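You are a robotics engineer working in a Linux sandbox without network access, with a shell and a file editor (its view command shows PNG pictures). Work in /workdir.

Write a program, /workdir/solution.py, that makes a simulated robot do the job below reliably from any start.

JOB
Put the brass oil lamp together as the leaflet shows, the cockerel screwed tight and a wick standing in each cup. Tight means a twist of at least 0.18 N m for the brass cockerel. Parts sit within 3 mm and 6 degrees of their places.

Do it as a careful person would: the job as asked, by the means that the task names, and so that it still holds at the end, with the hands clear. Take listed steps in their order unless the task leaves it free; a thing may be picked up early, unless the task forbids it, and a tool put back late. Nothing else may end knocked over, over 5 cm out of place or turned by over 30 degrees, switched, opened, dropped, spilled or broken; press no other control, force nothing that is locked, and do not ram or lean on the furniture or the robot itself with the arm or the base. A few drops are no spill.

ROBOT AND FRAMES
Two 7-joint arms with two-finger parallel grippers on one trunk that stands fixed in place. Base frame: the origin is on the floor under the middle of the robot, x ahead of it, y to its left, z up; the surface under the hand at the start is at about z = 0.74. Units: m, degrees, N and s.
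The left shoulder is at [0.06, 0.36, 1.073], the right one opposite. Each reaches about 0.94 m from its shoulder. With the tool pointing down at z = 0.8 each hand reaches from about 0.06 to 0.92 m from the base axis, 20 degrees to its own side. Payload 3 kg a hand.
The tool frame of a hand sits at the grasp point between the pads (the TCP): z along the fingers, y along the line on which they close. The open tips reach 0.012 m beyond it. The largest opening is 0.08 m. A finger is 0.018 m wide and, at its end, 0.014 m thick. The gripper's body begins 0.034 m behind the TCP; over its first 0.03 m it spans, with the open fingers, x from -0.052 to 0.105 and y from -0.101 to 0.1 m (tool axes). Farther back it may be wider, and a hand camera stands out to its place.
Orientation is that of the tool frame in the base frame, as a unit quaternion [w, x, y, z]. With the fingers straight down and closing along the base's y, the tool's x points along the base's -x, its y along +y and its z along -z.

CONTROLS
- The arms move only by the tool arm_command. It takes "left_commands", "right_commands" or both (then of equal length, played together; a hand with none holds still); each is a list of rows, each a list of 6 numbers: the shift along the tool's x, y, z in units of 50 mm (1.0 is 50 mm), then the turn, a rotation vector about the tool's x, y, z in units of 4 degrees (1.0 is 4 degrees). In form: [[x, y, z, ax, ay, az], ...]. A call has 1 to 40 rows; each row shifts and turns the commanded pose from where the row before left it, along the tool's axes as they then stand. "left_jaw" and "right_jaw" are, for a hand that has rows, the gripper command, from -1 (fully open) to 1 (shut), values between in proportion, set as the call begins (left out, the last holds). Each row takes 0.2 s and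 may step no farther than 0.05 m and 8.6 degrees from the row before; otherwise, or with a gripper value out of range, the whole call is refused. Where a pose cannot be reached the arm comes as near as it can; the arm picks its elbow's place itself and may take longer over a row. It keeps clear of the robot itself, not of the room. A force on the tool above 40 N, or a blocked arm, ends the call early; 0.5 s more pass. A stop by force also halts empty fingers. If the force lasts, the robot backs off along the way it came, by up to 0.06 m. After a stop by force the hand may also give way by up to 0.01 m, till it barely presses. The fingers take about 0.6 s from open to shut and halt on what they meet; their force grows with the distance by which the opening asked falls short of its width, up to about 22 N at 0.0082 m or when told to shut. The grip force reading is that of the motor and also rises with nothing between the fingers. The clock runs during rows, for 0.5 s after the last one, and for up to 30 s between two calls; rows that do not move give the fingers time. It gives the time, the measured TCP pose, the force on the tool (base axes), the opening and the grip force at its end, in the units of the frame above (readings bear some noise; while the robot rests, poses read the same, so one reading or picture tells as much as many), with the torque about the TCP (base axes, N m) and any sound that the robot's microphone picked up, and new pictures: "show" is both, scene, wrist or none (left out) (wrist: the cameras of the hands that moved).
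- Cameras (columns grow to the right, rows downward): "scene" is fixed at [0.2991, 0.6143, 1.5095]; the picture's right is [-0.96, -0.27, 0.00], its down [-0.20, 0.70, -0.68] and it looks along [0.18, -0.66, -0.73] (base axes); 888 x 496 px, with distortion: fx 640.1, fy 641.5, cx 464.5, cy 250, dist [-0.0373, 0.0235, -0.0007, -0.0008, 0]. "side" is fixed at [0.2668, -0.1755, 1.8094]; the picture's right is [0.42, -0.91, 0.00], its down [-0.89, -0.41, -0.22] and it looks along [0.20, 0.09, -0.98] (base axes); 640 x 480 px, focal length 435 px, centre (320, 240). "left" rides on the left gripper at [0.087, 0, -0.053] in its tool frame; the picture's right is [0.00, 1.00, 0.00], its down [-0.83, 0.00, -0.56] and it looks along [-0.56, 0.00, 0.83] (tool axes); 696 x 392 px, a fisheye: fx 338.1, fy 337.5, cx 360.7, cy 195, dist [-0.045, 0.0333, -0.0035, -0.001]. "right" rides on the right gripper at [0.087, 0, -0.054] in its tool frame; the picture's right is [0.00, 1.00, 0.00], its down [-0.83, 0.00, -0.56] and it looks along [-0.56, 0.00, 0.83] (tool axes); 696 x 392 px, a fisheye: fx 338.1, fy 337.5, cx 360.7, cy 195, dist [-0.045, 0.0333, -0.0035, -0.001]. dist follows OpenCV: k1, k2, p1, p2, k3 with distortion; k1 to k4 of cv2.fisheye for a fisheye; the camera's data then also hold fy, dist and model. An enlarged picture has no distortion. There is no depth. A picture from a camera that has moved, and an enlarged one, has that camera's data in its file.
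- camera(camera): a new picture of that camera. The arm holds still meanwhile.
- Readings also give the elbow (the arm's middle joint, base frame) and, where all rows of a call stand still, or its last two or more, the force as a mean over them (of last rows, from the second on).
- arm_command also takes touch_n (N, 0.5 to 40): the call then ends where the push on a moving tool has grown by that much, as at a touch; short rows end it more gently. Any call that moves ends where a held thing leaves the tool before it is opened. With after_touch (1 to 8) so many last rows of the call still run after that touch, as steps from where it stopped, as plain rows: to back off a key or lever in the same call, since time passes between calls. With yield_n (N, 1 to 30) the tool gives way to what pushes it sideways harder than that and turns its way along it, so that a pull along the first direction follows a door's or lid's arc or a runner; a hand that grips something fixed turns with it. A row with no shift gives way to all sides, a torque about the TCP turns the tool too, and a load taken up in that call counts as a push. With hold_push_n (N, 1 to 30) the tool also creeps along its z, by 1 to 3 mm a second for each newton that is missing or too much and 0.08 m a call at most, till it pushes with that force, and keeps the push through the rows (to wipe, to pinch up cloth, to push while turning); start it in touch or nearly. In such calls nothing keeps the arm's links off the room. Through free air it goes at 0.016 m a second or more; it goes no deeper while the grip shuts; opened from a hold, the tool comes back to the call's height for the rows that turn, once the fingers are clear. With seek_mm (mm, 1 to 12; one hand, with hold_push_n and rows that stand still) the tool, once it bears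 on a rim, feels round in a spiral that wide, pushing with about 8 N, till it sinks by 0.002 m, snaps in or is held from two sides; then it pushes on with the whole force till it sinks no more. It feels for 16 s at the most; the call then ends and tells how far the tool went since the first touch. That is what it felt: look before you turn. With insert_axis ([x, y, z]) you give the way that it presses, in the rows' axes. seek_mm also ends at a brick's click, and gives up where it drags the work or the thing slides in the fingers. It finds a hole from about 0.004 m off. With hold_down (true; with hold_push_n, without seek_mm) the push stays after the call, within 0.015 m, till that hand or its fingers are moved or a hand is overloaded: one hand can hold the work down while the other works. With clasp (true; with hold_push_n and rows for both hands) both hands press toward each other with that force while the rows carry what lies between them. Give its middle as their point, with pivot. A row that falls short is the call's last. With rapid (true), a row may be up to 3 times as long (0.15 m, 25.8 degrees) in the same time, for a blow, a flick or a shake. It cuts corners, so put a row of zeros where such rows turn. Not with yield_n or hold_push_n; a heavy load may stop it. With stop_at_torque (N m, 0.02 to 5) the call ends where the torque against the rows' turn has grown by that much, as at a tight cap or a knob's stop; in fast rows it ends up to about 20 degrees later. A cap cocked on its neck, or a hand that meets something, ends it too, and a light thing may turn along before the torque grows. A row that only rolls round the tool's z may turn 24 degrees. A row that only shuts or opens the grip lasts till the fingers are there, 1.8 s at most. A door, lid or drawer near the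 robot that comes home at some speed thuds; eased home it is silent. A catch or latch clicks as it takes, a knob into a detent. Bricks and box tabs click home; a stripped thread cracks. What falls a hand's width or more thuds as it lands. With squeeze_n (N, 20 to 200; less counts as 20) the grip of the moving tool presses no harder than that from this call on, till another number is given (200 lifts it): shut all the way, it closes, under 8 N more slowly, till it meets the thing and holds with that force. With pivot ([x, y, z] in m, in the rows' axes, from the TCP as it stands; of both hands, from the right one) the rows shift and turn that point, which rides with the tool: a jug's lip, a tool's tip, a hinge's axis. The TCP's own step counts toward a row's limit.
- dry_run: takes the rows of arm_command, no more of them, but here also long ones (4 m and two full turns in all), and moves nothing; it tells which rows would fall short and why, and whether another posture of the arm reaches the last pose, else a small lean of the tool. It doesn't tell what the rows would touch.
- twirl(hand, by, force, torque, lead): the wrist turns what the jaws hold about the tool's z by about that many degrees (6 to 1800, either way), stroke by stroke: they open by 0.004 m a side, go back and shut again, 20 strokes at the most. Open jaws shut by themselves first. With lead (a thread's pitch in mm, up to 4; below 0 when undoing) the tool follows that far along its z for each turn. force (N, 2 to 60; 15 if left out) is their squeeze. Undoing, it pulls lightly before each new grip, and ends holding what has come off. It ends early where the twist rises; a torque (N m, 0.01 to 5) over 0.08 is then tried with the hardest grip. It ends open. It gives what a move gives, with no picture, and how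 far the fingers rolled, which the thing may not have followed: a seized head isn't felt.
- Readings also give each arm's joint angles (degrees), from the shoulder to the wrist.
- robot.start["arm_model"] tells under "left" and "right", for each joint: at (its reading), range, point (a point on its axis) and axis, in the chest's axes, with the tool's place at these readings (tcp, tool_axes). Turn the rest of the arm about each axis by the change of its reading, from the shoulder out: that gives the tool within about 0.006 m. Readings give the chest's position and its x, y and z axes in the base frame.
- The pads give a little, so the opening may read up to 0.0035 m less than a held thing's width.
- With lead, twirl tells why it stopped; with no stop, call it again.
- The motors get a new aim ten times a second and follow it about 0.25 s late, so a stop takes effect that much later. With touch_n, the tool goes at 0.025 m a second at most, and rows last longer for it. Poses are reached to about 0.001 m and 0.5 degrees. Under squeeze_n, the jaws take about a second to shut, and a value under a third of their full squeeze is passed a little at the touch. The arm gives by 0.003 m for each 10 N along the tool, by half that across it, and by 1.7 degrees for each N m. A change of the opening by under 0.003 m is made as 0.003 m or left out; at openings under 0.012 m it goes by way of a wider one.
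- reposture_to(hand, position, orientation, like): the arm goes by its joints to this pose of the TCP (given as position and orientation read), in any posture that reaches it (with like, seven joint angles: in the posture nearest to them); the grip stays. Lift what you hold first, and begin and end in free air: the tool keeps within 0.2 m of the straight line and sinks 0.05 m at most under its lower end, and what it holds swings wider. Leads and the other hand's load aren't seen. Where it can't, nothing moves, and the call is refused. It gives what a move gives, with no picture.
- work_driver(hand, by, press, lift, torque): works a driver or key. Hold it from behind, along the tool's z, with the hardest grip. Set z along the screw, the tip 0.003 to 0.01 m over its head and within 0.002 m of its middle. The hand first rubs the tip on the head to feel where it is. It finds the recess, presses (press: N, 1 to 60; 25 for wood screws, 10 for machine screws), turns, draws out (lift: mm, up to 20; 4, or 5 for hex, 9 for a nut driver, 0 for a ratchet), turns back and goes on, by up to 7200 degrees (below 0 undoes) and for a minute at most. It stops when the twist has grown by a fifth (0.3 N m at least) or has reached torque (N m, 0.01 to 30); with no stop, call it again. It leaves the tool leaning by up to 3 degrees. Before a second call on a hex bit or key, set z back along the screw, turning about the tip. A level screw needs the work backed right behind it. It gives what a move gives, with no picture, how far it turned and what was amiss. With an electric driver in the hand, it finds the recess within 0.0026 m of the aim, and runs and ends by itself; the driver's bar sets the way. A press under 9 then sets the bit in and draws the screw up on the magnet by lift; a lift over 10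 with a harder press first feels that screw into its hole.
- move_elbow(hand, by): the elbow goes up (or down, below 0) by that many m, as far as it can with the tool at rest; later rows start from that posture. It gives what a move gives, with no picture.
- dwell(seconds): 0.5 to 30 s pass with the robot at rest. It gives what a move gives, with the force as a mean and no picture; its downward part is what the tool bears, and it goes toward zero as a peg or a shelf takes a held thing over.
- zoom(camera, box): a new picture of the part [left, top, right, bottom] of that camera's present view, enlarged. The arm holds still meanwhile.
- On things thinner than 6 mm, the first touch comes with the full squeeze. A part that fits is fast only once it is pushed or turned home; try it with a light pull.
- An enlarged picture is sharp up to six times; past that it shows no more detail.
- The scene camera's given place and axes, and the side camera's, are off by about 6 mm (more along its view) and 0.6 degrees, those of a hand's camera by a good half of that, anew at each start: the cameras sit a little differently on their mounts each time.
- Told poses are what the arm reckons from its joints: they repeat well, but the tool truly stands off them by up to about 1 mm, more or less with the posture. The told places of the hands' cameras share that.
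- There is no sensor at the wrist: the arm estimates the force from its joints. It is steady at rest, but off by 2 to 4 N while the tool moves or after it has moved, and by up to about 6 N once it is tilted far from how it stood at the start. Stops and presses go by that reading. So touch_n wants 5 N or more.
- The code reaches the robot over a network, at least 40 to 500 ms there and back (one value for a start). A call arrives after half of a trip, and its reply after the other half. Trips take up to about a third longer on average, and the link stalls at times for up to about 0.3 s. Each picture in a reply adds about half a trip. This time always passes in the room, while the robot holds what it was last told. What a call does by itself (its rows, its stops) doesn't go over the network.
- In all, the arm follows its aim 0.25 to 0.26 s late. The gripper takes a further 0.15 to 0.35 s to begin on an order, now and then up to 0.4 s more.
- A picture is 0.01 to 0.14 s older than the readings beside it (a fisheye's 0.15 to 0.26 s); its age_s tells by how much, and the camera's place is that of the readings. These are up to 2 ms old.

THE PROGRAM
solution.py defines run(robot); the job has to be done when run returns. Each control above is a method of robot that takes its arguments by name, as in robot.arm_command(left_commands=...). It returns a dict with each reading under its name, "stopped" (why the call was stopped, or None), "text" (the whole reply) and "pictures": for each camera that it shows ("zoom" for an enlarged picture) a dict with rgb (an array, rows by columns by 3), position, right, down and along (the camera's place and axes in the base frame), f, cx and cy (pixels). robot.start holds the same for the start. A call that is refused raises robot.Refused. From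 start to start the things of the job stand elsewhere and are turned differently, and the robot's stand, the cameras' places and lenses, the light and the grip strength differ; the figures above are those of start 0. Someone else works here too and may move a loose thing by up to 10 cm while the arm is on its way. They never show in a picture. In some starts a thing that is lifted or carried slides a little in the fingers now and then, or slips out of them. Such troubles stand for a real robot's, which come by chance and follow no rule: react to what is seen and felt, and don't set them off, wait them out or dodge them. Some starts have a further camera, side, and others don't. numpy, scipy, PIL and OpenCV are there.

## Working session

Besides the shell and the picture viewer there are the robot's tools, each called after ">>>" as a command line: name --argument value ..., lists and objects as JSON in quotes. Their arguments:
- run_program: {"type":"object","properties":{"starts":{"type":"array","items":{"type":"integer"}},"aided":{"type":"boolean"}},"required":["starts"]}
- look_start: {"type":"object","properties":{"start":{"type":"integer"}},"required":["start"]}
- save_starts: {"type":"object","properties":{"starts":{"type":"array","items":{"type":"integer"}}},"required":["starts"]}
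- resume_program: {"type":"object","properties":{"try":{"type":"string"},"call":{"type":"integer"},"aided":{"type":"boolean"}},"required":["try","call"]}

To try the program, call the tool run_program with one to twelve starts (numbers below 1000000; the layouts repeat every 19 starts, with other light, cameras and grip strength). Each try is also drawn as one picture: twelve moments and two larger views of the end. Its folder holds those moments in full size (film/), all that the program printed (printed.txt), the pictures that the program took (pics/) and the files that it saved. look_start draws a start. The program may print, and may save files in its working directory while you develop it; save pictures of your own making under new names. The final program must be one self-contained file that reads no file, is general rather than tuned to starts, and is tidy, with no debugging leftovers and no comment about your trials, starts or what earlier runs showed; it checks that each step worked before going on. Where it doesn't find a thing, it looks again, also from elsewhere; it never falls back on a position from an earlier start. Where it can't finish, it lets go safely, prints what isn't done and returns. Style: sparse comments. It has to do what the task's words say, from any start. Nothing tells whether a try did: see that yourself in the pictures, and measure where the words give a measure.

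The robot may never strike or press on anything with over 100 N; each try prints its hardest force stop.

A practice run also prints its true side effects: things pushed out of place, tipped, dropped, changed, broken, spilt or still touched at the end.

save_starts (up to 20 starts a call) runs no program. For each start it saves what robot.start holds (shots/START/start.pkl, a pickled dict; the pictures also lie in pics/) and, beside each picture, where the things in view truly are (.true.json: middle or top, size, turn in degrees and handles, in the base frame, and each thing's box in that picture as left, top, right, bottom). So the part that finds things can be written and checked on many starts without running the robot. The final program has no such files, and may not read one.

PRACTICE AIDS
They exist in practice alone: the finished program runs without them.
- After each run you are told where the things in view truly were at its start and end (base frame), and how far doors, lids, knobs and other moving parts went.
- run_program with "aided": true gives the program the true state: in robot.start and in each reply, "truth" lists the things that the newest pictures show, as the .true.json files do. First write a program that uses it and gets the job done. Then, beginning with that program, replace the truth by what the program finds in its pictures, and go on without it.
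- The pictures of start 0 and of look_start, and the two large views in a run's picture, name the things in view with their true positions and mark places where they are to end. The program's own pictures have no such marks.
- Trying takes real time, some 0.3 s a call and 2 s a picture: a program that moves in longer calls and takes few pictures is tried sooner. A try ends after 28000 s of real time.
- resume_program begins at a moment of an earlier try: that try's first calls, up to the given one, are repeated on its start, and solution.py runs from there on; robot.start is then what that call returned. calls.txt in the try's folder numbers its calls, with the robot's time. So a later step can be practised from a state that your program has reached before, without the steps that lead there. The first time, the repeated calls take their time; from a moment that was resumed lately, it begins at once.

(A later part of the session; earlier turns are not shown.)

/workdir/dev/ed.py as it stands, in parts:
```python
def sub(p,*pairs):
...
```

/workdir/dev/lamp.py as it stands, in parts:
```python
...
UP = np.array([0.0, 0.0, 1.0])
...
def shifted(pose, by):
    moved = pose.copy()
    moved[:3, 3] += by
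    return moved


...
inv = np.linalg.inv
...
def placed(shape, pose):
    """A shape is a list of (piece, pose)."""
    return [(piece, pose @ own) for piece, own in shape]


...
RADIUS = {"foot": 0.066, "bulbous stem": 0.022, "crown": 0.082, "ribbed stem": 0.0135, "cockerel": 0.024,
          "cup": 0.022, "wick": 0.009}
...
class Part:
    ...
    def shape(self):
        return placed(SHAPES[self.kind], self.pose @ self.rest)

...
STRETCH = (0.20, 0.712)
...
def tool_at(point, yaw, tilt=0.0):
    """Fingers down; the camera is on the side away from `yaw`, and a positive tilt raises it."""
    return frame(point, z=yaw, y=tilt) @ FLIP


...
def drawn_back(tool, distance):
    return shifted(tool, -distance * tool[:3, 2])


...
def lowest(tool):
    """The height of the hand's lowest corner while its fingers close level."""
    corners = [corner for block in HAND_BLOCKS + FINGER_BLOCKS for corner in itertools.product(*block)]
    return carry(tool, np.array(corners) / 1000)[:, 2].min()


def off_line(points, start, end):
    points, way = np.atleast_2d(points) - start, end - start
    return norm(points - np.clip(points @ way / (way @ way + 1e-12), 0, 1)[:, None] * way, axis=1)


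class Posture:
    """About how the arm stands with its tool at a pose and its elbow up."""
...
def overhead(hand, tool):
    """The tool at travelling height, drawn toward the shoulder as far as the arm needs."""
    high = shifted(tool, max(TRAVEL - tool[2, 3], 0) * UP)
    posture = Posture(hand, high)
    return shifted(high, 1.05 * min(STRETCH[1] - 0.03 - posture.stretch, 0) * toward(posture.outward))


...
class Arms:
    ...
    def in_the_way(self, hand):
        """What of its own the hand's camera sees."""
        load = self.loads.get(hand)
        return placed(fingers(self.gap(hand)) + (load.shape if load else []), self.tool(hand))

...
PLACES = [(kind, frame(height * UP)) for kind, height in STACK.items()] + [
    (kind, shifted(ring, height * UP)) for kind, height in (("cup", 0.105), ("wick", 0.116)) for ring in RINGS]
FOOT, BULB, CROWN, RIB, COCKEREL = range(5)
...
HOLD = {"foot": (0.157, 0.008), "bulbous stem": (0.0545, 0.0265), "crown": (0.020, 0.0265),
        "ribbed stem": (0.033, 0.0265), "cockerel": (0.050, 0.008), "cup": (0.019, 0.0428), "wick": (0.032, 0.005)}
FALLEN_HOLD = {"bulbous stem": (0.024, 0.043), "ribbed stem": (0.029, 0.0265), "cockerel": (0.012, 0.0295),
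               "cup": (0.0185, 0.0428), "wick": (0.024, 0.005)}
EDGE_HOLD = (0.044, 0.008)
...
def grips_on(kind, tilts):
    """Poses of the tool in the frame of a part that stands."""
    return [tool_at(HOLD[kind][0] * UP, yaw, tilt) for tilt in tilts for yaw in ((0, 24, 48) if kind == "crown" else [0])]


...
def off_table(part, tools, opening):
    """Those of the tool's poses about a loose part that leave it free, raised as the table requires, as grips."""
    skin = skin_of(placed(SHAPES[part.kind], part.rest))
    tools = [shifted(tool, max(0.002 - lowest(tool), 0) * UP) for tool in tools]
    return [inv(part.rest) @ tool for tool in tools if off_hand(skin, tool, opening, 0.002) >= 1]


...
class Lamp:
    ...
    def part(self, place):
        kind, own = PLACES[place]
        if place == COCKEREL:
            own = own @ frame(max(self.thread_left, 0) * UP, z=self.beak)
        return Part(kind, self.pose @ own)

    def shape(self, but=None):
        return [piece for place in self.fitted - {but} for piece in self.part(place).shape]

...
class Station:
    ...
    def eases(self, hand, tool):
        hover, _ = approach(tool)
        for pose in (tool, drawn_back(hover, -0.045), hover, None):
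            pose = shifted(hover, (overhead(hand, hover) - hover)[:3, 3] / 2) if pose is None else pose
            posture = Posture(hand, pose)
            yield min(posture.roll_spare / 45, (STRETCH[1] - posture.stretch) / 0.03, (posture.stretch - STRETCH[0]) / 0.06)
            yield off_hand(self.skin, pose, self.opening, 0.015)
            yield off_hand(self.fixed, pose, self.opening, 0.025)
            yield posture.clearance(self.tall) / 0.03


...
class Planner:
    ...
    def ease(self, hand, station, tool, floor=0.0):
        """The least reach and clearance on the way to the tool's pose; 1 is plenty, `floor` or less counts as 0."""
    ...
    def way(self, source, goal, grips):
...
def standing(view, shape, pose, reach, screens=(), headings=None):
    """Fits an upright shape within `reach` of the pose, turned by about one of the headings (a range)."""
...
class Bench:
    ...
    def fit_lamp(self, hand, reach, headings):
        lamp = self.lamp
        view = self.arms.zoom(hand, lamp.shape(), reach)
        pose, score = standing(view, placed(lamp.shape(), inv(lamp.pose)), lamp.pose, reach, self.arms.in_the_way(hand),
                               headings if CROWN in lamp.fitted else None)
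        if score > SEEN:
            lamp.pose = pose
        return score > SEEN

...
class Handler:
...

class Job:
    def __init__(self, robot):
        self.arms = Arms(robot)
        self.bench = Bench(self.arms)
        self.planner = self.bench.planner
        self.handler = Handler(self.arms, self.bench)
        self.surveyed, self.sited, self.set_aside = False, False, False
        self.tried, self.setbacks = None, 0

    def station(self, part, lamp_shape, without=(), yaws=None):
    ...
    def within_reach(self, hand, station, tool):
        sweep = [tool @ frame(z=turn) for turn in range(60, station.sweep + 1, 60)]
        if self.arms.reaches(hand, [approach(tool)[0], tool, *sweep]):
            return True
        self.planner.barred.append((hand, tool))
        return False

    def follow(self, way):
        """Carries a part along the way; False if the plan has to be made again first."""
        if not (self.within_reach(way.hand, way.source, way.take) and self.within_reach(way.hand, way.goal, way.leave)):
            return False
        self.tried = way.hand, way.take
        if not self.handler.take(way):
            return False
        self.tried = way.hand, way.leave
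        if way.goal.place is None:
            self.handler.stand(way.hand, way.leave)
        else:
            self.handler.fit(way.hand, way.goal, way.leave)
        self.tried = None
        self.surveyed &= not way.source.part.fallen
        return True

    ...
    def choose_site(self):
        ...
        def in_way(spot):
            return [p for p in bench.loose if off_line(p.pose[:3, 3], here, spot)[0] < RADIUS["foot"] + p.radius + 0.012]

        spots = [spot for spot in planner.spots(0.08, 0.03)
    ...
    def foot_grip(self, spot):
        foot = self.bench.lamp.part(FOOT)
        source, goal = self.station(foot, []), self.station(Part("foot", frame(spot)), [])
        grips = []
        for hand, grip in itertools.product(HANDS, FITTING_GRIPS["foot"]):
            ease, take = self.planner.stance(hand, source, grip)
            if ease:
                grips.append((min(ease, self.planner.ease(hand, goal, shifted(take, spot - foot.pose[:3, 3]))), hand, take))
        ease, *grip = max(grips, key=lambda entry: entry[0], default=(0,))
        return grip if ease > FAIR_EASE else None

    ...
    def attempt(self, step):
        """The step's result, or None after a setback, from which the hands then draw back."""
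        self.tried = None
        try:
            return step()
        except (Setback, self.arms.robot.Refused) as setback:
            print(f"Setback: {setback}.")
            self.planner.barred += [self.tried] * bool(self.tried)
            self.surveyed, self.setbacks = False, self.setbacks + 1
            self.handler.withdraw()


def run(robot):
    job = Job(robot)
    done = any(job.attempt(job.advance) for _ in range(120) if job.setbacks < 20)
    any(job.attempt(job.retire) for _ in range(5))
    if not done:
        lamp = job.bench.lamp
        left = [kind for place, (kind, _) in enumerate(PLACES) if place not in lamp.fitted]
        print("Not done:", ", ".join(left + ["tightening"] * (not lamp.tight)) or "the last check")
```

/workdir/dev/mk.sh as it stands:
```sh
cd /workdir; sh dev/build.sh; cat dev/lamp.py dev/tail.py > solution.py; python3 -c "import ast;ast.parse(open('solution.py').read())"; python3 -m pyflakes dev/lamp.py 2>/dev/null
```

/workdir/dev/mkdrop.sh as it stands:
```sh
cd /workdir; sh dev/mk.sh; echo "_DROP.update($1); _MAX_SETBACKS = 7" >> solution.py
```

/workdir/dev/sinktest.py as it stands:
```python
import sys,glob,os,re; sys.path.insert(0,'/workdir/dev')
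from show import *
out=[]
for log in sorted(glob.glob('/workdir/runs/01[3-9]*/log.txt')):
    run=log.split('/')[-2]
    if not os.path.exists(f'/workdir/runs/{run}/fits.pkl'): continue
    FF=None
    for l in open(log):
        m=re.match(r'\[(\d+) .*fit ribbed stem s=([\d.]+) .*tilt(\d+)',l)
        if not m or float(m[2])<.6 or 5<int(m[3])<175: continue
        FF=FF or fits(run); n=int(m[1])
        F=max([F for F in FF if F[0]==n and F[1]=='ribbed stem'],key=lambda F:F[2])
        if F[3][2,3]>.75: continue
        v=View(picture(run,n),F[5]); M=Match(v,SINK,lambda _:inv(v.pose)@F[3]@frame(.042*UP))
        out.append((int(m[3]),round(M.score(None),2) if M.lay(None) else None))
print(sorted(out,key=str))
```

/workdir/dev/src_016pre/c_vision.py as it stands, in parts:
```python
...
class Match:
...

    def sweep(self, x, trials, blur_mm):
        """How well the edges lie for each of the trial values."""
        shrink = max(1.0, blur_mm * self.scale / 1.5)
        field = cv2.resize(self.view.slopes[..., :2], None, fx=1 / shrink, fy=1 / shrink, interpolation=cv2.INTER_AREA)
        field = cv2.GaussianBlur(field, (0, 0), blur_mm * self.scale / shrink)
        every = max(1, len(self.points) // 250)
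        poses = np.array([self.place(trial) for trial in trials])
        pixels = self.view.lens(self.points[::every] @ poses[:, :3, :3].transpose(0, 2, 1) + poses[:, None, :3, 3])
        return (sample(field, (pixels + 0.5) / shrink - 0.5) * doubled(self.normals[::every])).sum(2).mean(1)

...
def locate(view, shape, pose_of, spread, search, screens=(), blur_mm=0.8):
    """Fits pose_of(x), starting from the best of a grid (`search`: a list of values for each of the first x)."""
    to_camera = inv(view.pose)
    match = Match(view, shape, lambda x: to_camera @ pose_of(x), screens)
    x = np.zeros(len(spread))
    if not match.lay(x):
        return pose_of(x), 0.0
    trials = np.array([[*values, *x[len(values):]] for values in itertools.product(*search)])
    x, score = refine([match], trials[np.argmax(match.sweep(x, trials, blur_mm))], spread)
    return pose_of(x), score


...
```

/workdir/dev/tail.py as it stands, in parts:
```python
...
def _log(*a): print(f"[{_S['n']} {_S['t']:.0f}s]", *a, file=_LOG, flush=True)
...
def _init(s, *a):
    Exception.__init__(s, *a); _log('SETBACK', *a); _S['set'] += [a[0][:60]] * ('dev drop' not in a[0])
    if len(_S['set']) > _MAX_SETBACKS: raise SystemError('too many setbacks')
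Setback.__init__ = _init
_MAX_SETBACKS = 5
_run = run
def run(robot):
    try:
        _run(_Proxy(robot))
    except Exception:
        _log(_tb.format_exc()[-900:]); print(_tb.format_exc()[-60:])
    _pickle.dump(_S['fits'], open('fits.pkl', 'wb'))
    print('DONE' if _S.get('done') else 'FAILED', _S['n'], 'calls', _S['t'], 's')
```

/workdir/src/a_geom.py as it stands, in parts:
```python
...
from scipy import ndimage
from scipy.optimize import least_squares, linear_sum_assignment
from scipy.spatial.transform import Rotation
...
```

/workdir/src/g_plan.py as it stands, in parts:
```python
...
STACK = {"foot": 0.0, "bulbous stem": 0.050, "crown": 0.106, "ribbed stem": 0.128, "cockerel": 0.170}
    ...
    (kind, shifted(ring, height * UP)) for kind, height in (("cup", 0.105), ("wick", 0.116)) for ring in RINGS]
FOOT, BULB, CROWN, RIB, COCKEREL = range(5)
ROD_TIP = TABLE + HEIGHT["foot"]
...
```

```bash
cd /workdir; cat > /tmp/e.py <<'E'
import sys; sys.path.insert(0,'dev')
from ed import sub
sub('src/g_plan.py',
('''    tools = [shifted(tool, max(0.002 - lowest(tool), 0) * UP) for tool in tools]''','''    tools = [shifted(tool, max(0.0012 - lowest(tool), 0) * UP) for tool in tools]'''),
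('"wick": (0.024, 0.005)}','"wick": (0.023, 0.005)}'),
('''    return [tool_at(HOLD[kind][0] * UP, yaw, tilt) for tilt in tilts for yaw in ((0, 24, 48) if kind == "crown" else [0])]''',
'''    yaws = (0, 24, 48) if kind == "crown" else (0,)
    return [tool_at(HOLD[kind][0] * UP, yaw, tilt) for tilt in tilts for yaw in yaws]'''),
('''        for pose in (tool, drawn_back(hover, -0.045), hover, None):
            pose = shifted(hover, (overhead(hand, hover) - hover)[:3, 3] / 2) if pose is None else pose
            posture = Posture(hand, pose)
            yield min(posture.roll_spare / 45, (STRETCH[1] - posture.stretch) / 0.03, (posture.stretch - STRETCH[0]) / 0.06)
''','''        for pose in (tool, drawn_back(hover, -0.045), hover, (hover + overhead(hand, hover)) / 2):
            posture = Posture(hand, pose)
            yield posture.roll_spare / 45
            yield min((STRETCH[1] - posture.stretch) / 0.03, (posture.stretch - STRETCH[0]) / 0.06)
'''))
sub('src/h_bench.py',
('''        pose, score = standing(view, placed(lamp.shape(), inv(lamp.pose)), lamp.pose, reach, self.arms.in_the_way(hand),
                               headings if CROWN in lamp.fitted else None)
''','''        pose, score = standing(view, placed(lamp.shape(), inv(lamp.pose)), lamp.pose, reach,
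                               self.arms.in_the_way(hand), headings if CROWN in lamp.fitted else None)
'''))
sub('src/j_job.py',
('''            return [p for p in bench.loose if off_line(p.pose[:3, 3], here, spot)[0] < RADIUS["foot"] + p.radius + 0.012]
''','''            return [part for part in bench.loose
                    if off_line(part.pose[:3, 3], here, spot)[0] < RADIUS["foot"] + part.radius + 0.012]
'''),
('''            if ease:
                grips.append((min(ease, self.planner.ease(hand, goal, shifted(take, spot - foot.pose[:3, 3]))), hand, take))
''','''            if ease:
                leave = shifted(take, spot - foot.pose[:3, 3])
                grips.append((min(ease, self.planner.ease(hand, goal, leave)), hand, take))
'''),
('''        if not (self.within_reach(way.hand, way.source, way.take) and self.within_reach(way.hand, way.goal, way.leave)):
''','''        if not all(self.within_reach(way.hand, *end) for end in ((way.source, way.take), (way.goal, way.leave))):
'''),
('''        except (Setback, self.arms.robot.Refused) as setback:
''','''        except Exception as setback:
'''),
(('''def run(robot):''','''or "the last check")'''),'''def run(robot):
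    job, done = Job(robot), False
    for _ in range(MOST_STEPS):
        done = job.attempt(job.advance)
        if done or job.setbacks >= MOST_SETBACKS:
            break
    for _ in range(5):
        if job.attempt(job.retire):
            break
    if not done:
        lamp = job.bench.lamp
        left = [kind for place, (kind, _) in enumerate(PLACES) if place not in lamp.fitted]
        print("Not done:", ", ".join(left + ["tightening"] * (not lamp.tight)) or "the last check")'''),
('''class Job:
''','''MOST_STEPS, MOST_SETBACKS = 120, 20


class Job:
'''))
sub('dev/tail.py',
("raise SystemError('too many setbacks')","raise SystemExit('too many setbacks')"),
('''    except Exception:
        _log(_tb''','''    except BaseException:
        _log(_tb'''),
('''_MAX_SETBACKS = 5
''','''_MAX_SETBACKS = 7
_wd = Handler.withdraw
def _withdraw(s):
    if not isinstance(_sys.exc_info()[1], Setback): _log('BUG', _tb.format_exc()[-900:]); _S['set'].append('bug')
    if len(_S['set']) > _MAX_SETBACKS: raise SystemExit('too many setbacks')
    _wd(s)
Handler.withdraw = _withdraw
'''))
E
python3 /tmp/e.py; sh dev/build.sh; tail -22 src/j_job.py; awk 'length>120{print FILENAME": "FNR": "length}' src/*.py
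python3 - <<'E'
import ast,re
src=open('/workdir/dev/lamp.py').read(); t=ast.parse(src)
names=set()
for n in ast.walk(t):
    if isinstance(n,(ast.FunctionDef,ast.ClassDef)): names.add(n.name)
    if isinstance(n,ast.Name) and isinstance(n.ctx,ast.Store): names.add(n.id)
    if isinstance(n,ast.Attribute) and isinstance(n.ctx,ast.Store): names.add(n.attr)
    if isinstance(n,ast.alias): names.add(n.name)
print([n for n in names if len(re.findall(r'\b'+n+r'\b',src))<2])
for f in ast.walk(t):
    if isinstance(f,ast.FunctionDef):
        st={n.id for n in ast.walk(f) if isinstance(n,ast.Name) and isinstance(n.ctx,ast.Store)}|{a.arg for a in f.args.args}
        ld={n.id for n in ast.walk(f) if isinstance(n,ast.Name) and isinstance(n.ctx,ast.Load)}
        if st-ld-{'_'}: print(f.name,st-ld-{'_'})
E
OMP_NUM_THREADS=1 timeout 550 python3 dev/mock.py 2>&1 | cut -c1-24 | tr '\n' ';'
```

```text
        try:
            return step()
        except Exception as setback:
            print(f"Setback: {setback}.")
            self.planner.barred += [self.tried] * bool(self.tried)
            self.surveyed, self.setbacks = False, self.setbacks + 1
            self.handler.withdraw()


def run(robot):
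    job, done = Job(robot), False
    for _ in range(MOST_STEPS):
        done = job.attempt(job.advance)
        if done or job.setbacks >= MOST_SETBACKS:
            break
    for _ in range(5):
        if job.attempt(job.retire):
            break
    if not done:
        lamp = job.bench.lamp
        left = [kind for place, (kind, _) in enumerate(PLACES) if place not in lamp.fitted]
        print("Not done:", ", ".join(left + ["tightening"] * (not lamp.tight)) or "the last check")or "the last check")
Traceback (most recent c;  File "/workdir/dev/moc;    from lamp import *;  File "/workdir/dev/lam;    print("Not done:", ";                        ;SyntaxError: unmatched ';Traceback (most recent call last):
  File "<stdin>", line 2, in <module>
    return compile(source, filename, mode, flags,
                   _feature_version=feature_version, optimize=optimize)
  File "<unknown>", line 1984
    print("Not done:", ", ".join(left + ["tightening"] * (not lamp.tight)) or "the last check")or "the last check")
                                                                                                                  ^
SyntaxError: unmatched ')'
```

```bash
cd /workdir; sed -i 's/or "the last check")or "the last check")/or "the last check")/' src/j_job.py; sh dev/build.sh; cat > dev/lint.py <<'E'
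import ast,re,sys
src=open(sys.argv[1] if len(sys.argv)>1 else '/workdir/dev/lamp.py').read(); t=ast.parse(src)
names=set()
for n in ast.walk(t):
    if isinstance(n,(ast.FunctionDef,ast.ClassDef)): names.add(n.name)
    if isinstance(n,ast.Name) and isinstance(n.ctx,ast.Store): names.add(n.id)
    if isinstance(n,ast.Attribute) and isinstance(n.ctx,ast.Store): names.add(n.attr)
    if isinstance(n,ast.alias): names.add(n.name)
print('once:',[n for n in names if len(re.findall(r'\b'+n+r'\b',src))<2])
import builtins
loads={n.id for n in ast.walk(t) if isinstance(n,ast.Name) and isinstance(n.ctx,ast.Load)}
args={a.arg for f in ast.walk(t) if isinstance(f,ast.arguments) for a in f.args+[x for x in (f.vararg,f.kwarg) if x]}|{h.name for h in ast.walk(t) if isinstance(h,ast.ExceptHandler)}|{'np'}
print('undefined:',loads-names-args-set(dir(builtins)))
for f in ast.walk(t):
    if isinstance(f,ast.FunctionDef):
        st={n.id for n in ast.walk(f) if isinstance(n,ast.Name) and isinstance(n.ctx,ast.Store)}|{a.arg for a in f.args.args}
        ld={n.id for n in ast.walk(f) if isinstance(n,ast.Name) and isinstance(n.ctx,ast.Load)}
        if st-ld-{'_'}: print(f.name,st-ld-{'_'})
print('long:',[i+1 for i,l in enumerate(src.split('\n')) if len(l)>120])
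E
python3 dev/lint.py; OMP_NUM_THREADS=1 timeout 550 python3 dev/mock.py 2>&1 | cut -c1-10 | tr '\n' ';'; sh dev/mk.sh
```

```text
once: ['least_squares', 'RIB', 'numpy', 'run', 'BULB']
undefined: {'touch'}
sweep {'x'}
ignore {'mask'}
long: []
0 ok 16s @;1 ok 18s @;2 ok 6s @[;3 ok 14s @;4 ok 8s @[;5 ok 11s @;6 ok 16s @;7 ok 28s @;8 ok 10s @;9 ok 9s @[;10 ok 28s ;11 ok 13s ;12 ok 13s ;13 ok 43s ;14 ok 12s ;15 ok 9s @;16 ok 12s ;17 ok 15s ;18 ok 10s ;
```

```bash
cd /workdir; cat > /tmp/e.py <<'E'
import sys; sys.path.insert(0,'dev')
from ed import sub
sub('src/a_geom.py',('import least_squares, linear_sum','import linear_sum'))
sub('src/c_vision.py',('def sweep(self, x, trials, blur_mm):','def sweep(self, trials, blur_mm):'),('match.sweep(x, trials, blur_mm)','match.sweep(trials, blur_mm)'))
sub('src/g_plan.py',('FOOT, BULB, CROWN, RIB, COCKEREL = range(5)','FOOT, CROWN, COCKEREL = (list(STACK).index(kind) for kind in ("foot", "crown", "cockerel"))'))
E
python3 /tmp/e.py; sh dev/mk.sh; python3 dev/lint.py; OMP_NUM_THREADS=1 python3 dev/mock.py 2 | cut -c1-100;  OMP_NUM_THREADS=1 python3 dev/sinktest.py | tail -c 60; rm -rf runs/00[2-7]_*/pics runs/01[01]_*/film
```

```text
once: ['numpy', 'run']
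undefined: {'touch'}
ignore {'mask'}
long: []
2 ok 6s @[0.68 0.06] bul crl ril col cul.9 cul.9 cur.9 cul.7 cur.5 wil wir wir wil [wicr0.3] wir
), (0, 0.12), (0, 0.12), (0, 0.12), (180, 1.0), (180, 1.0)]
```

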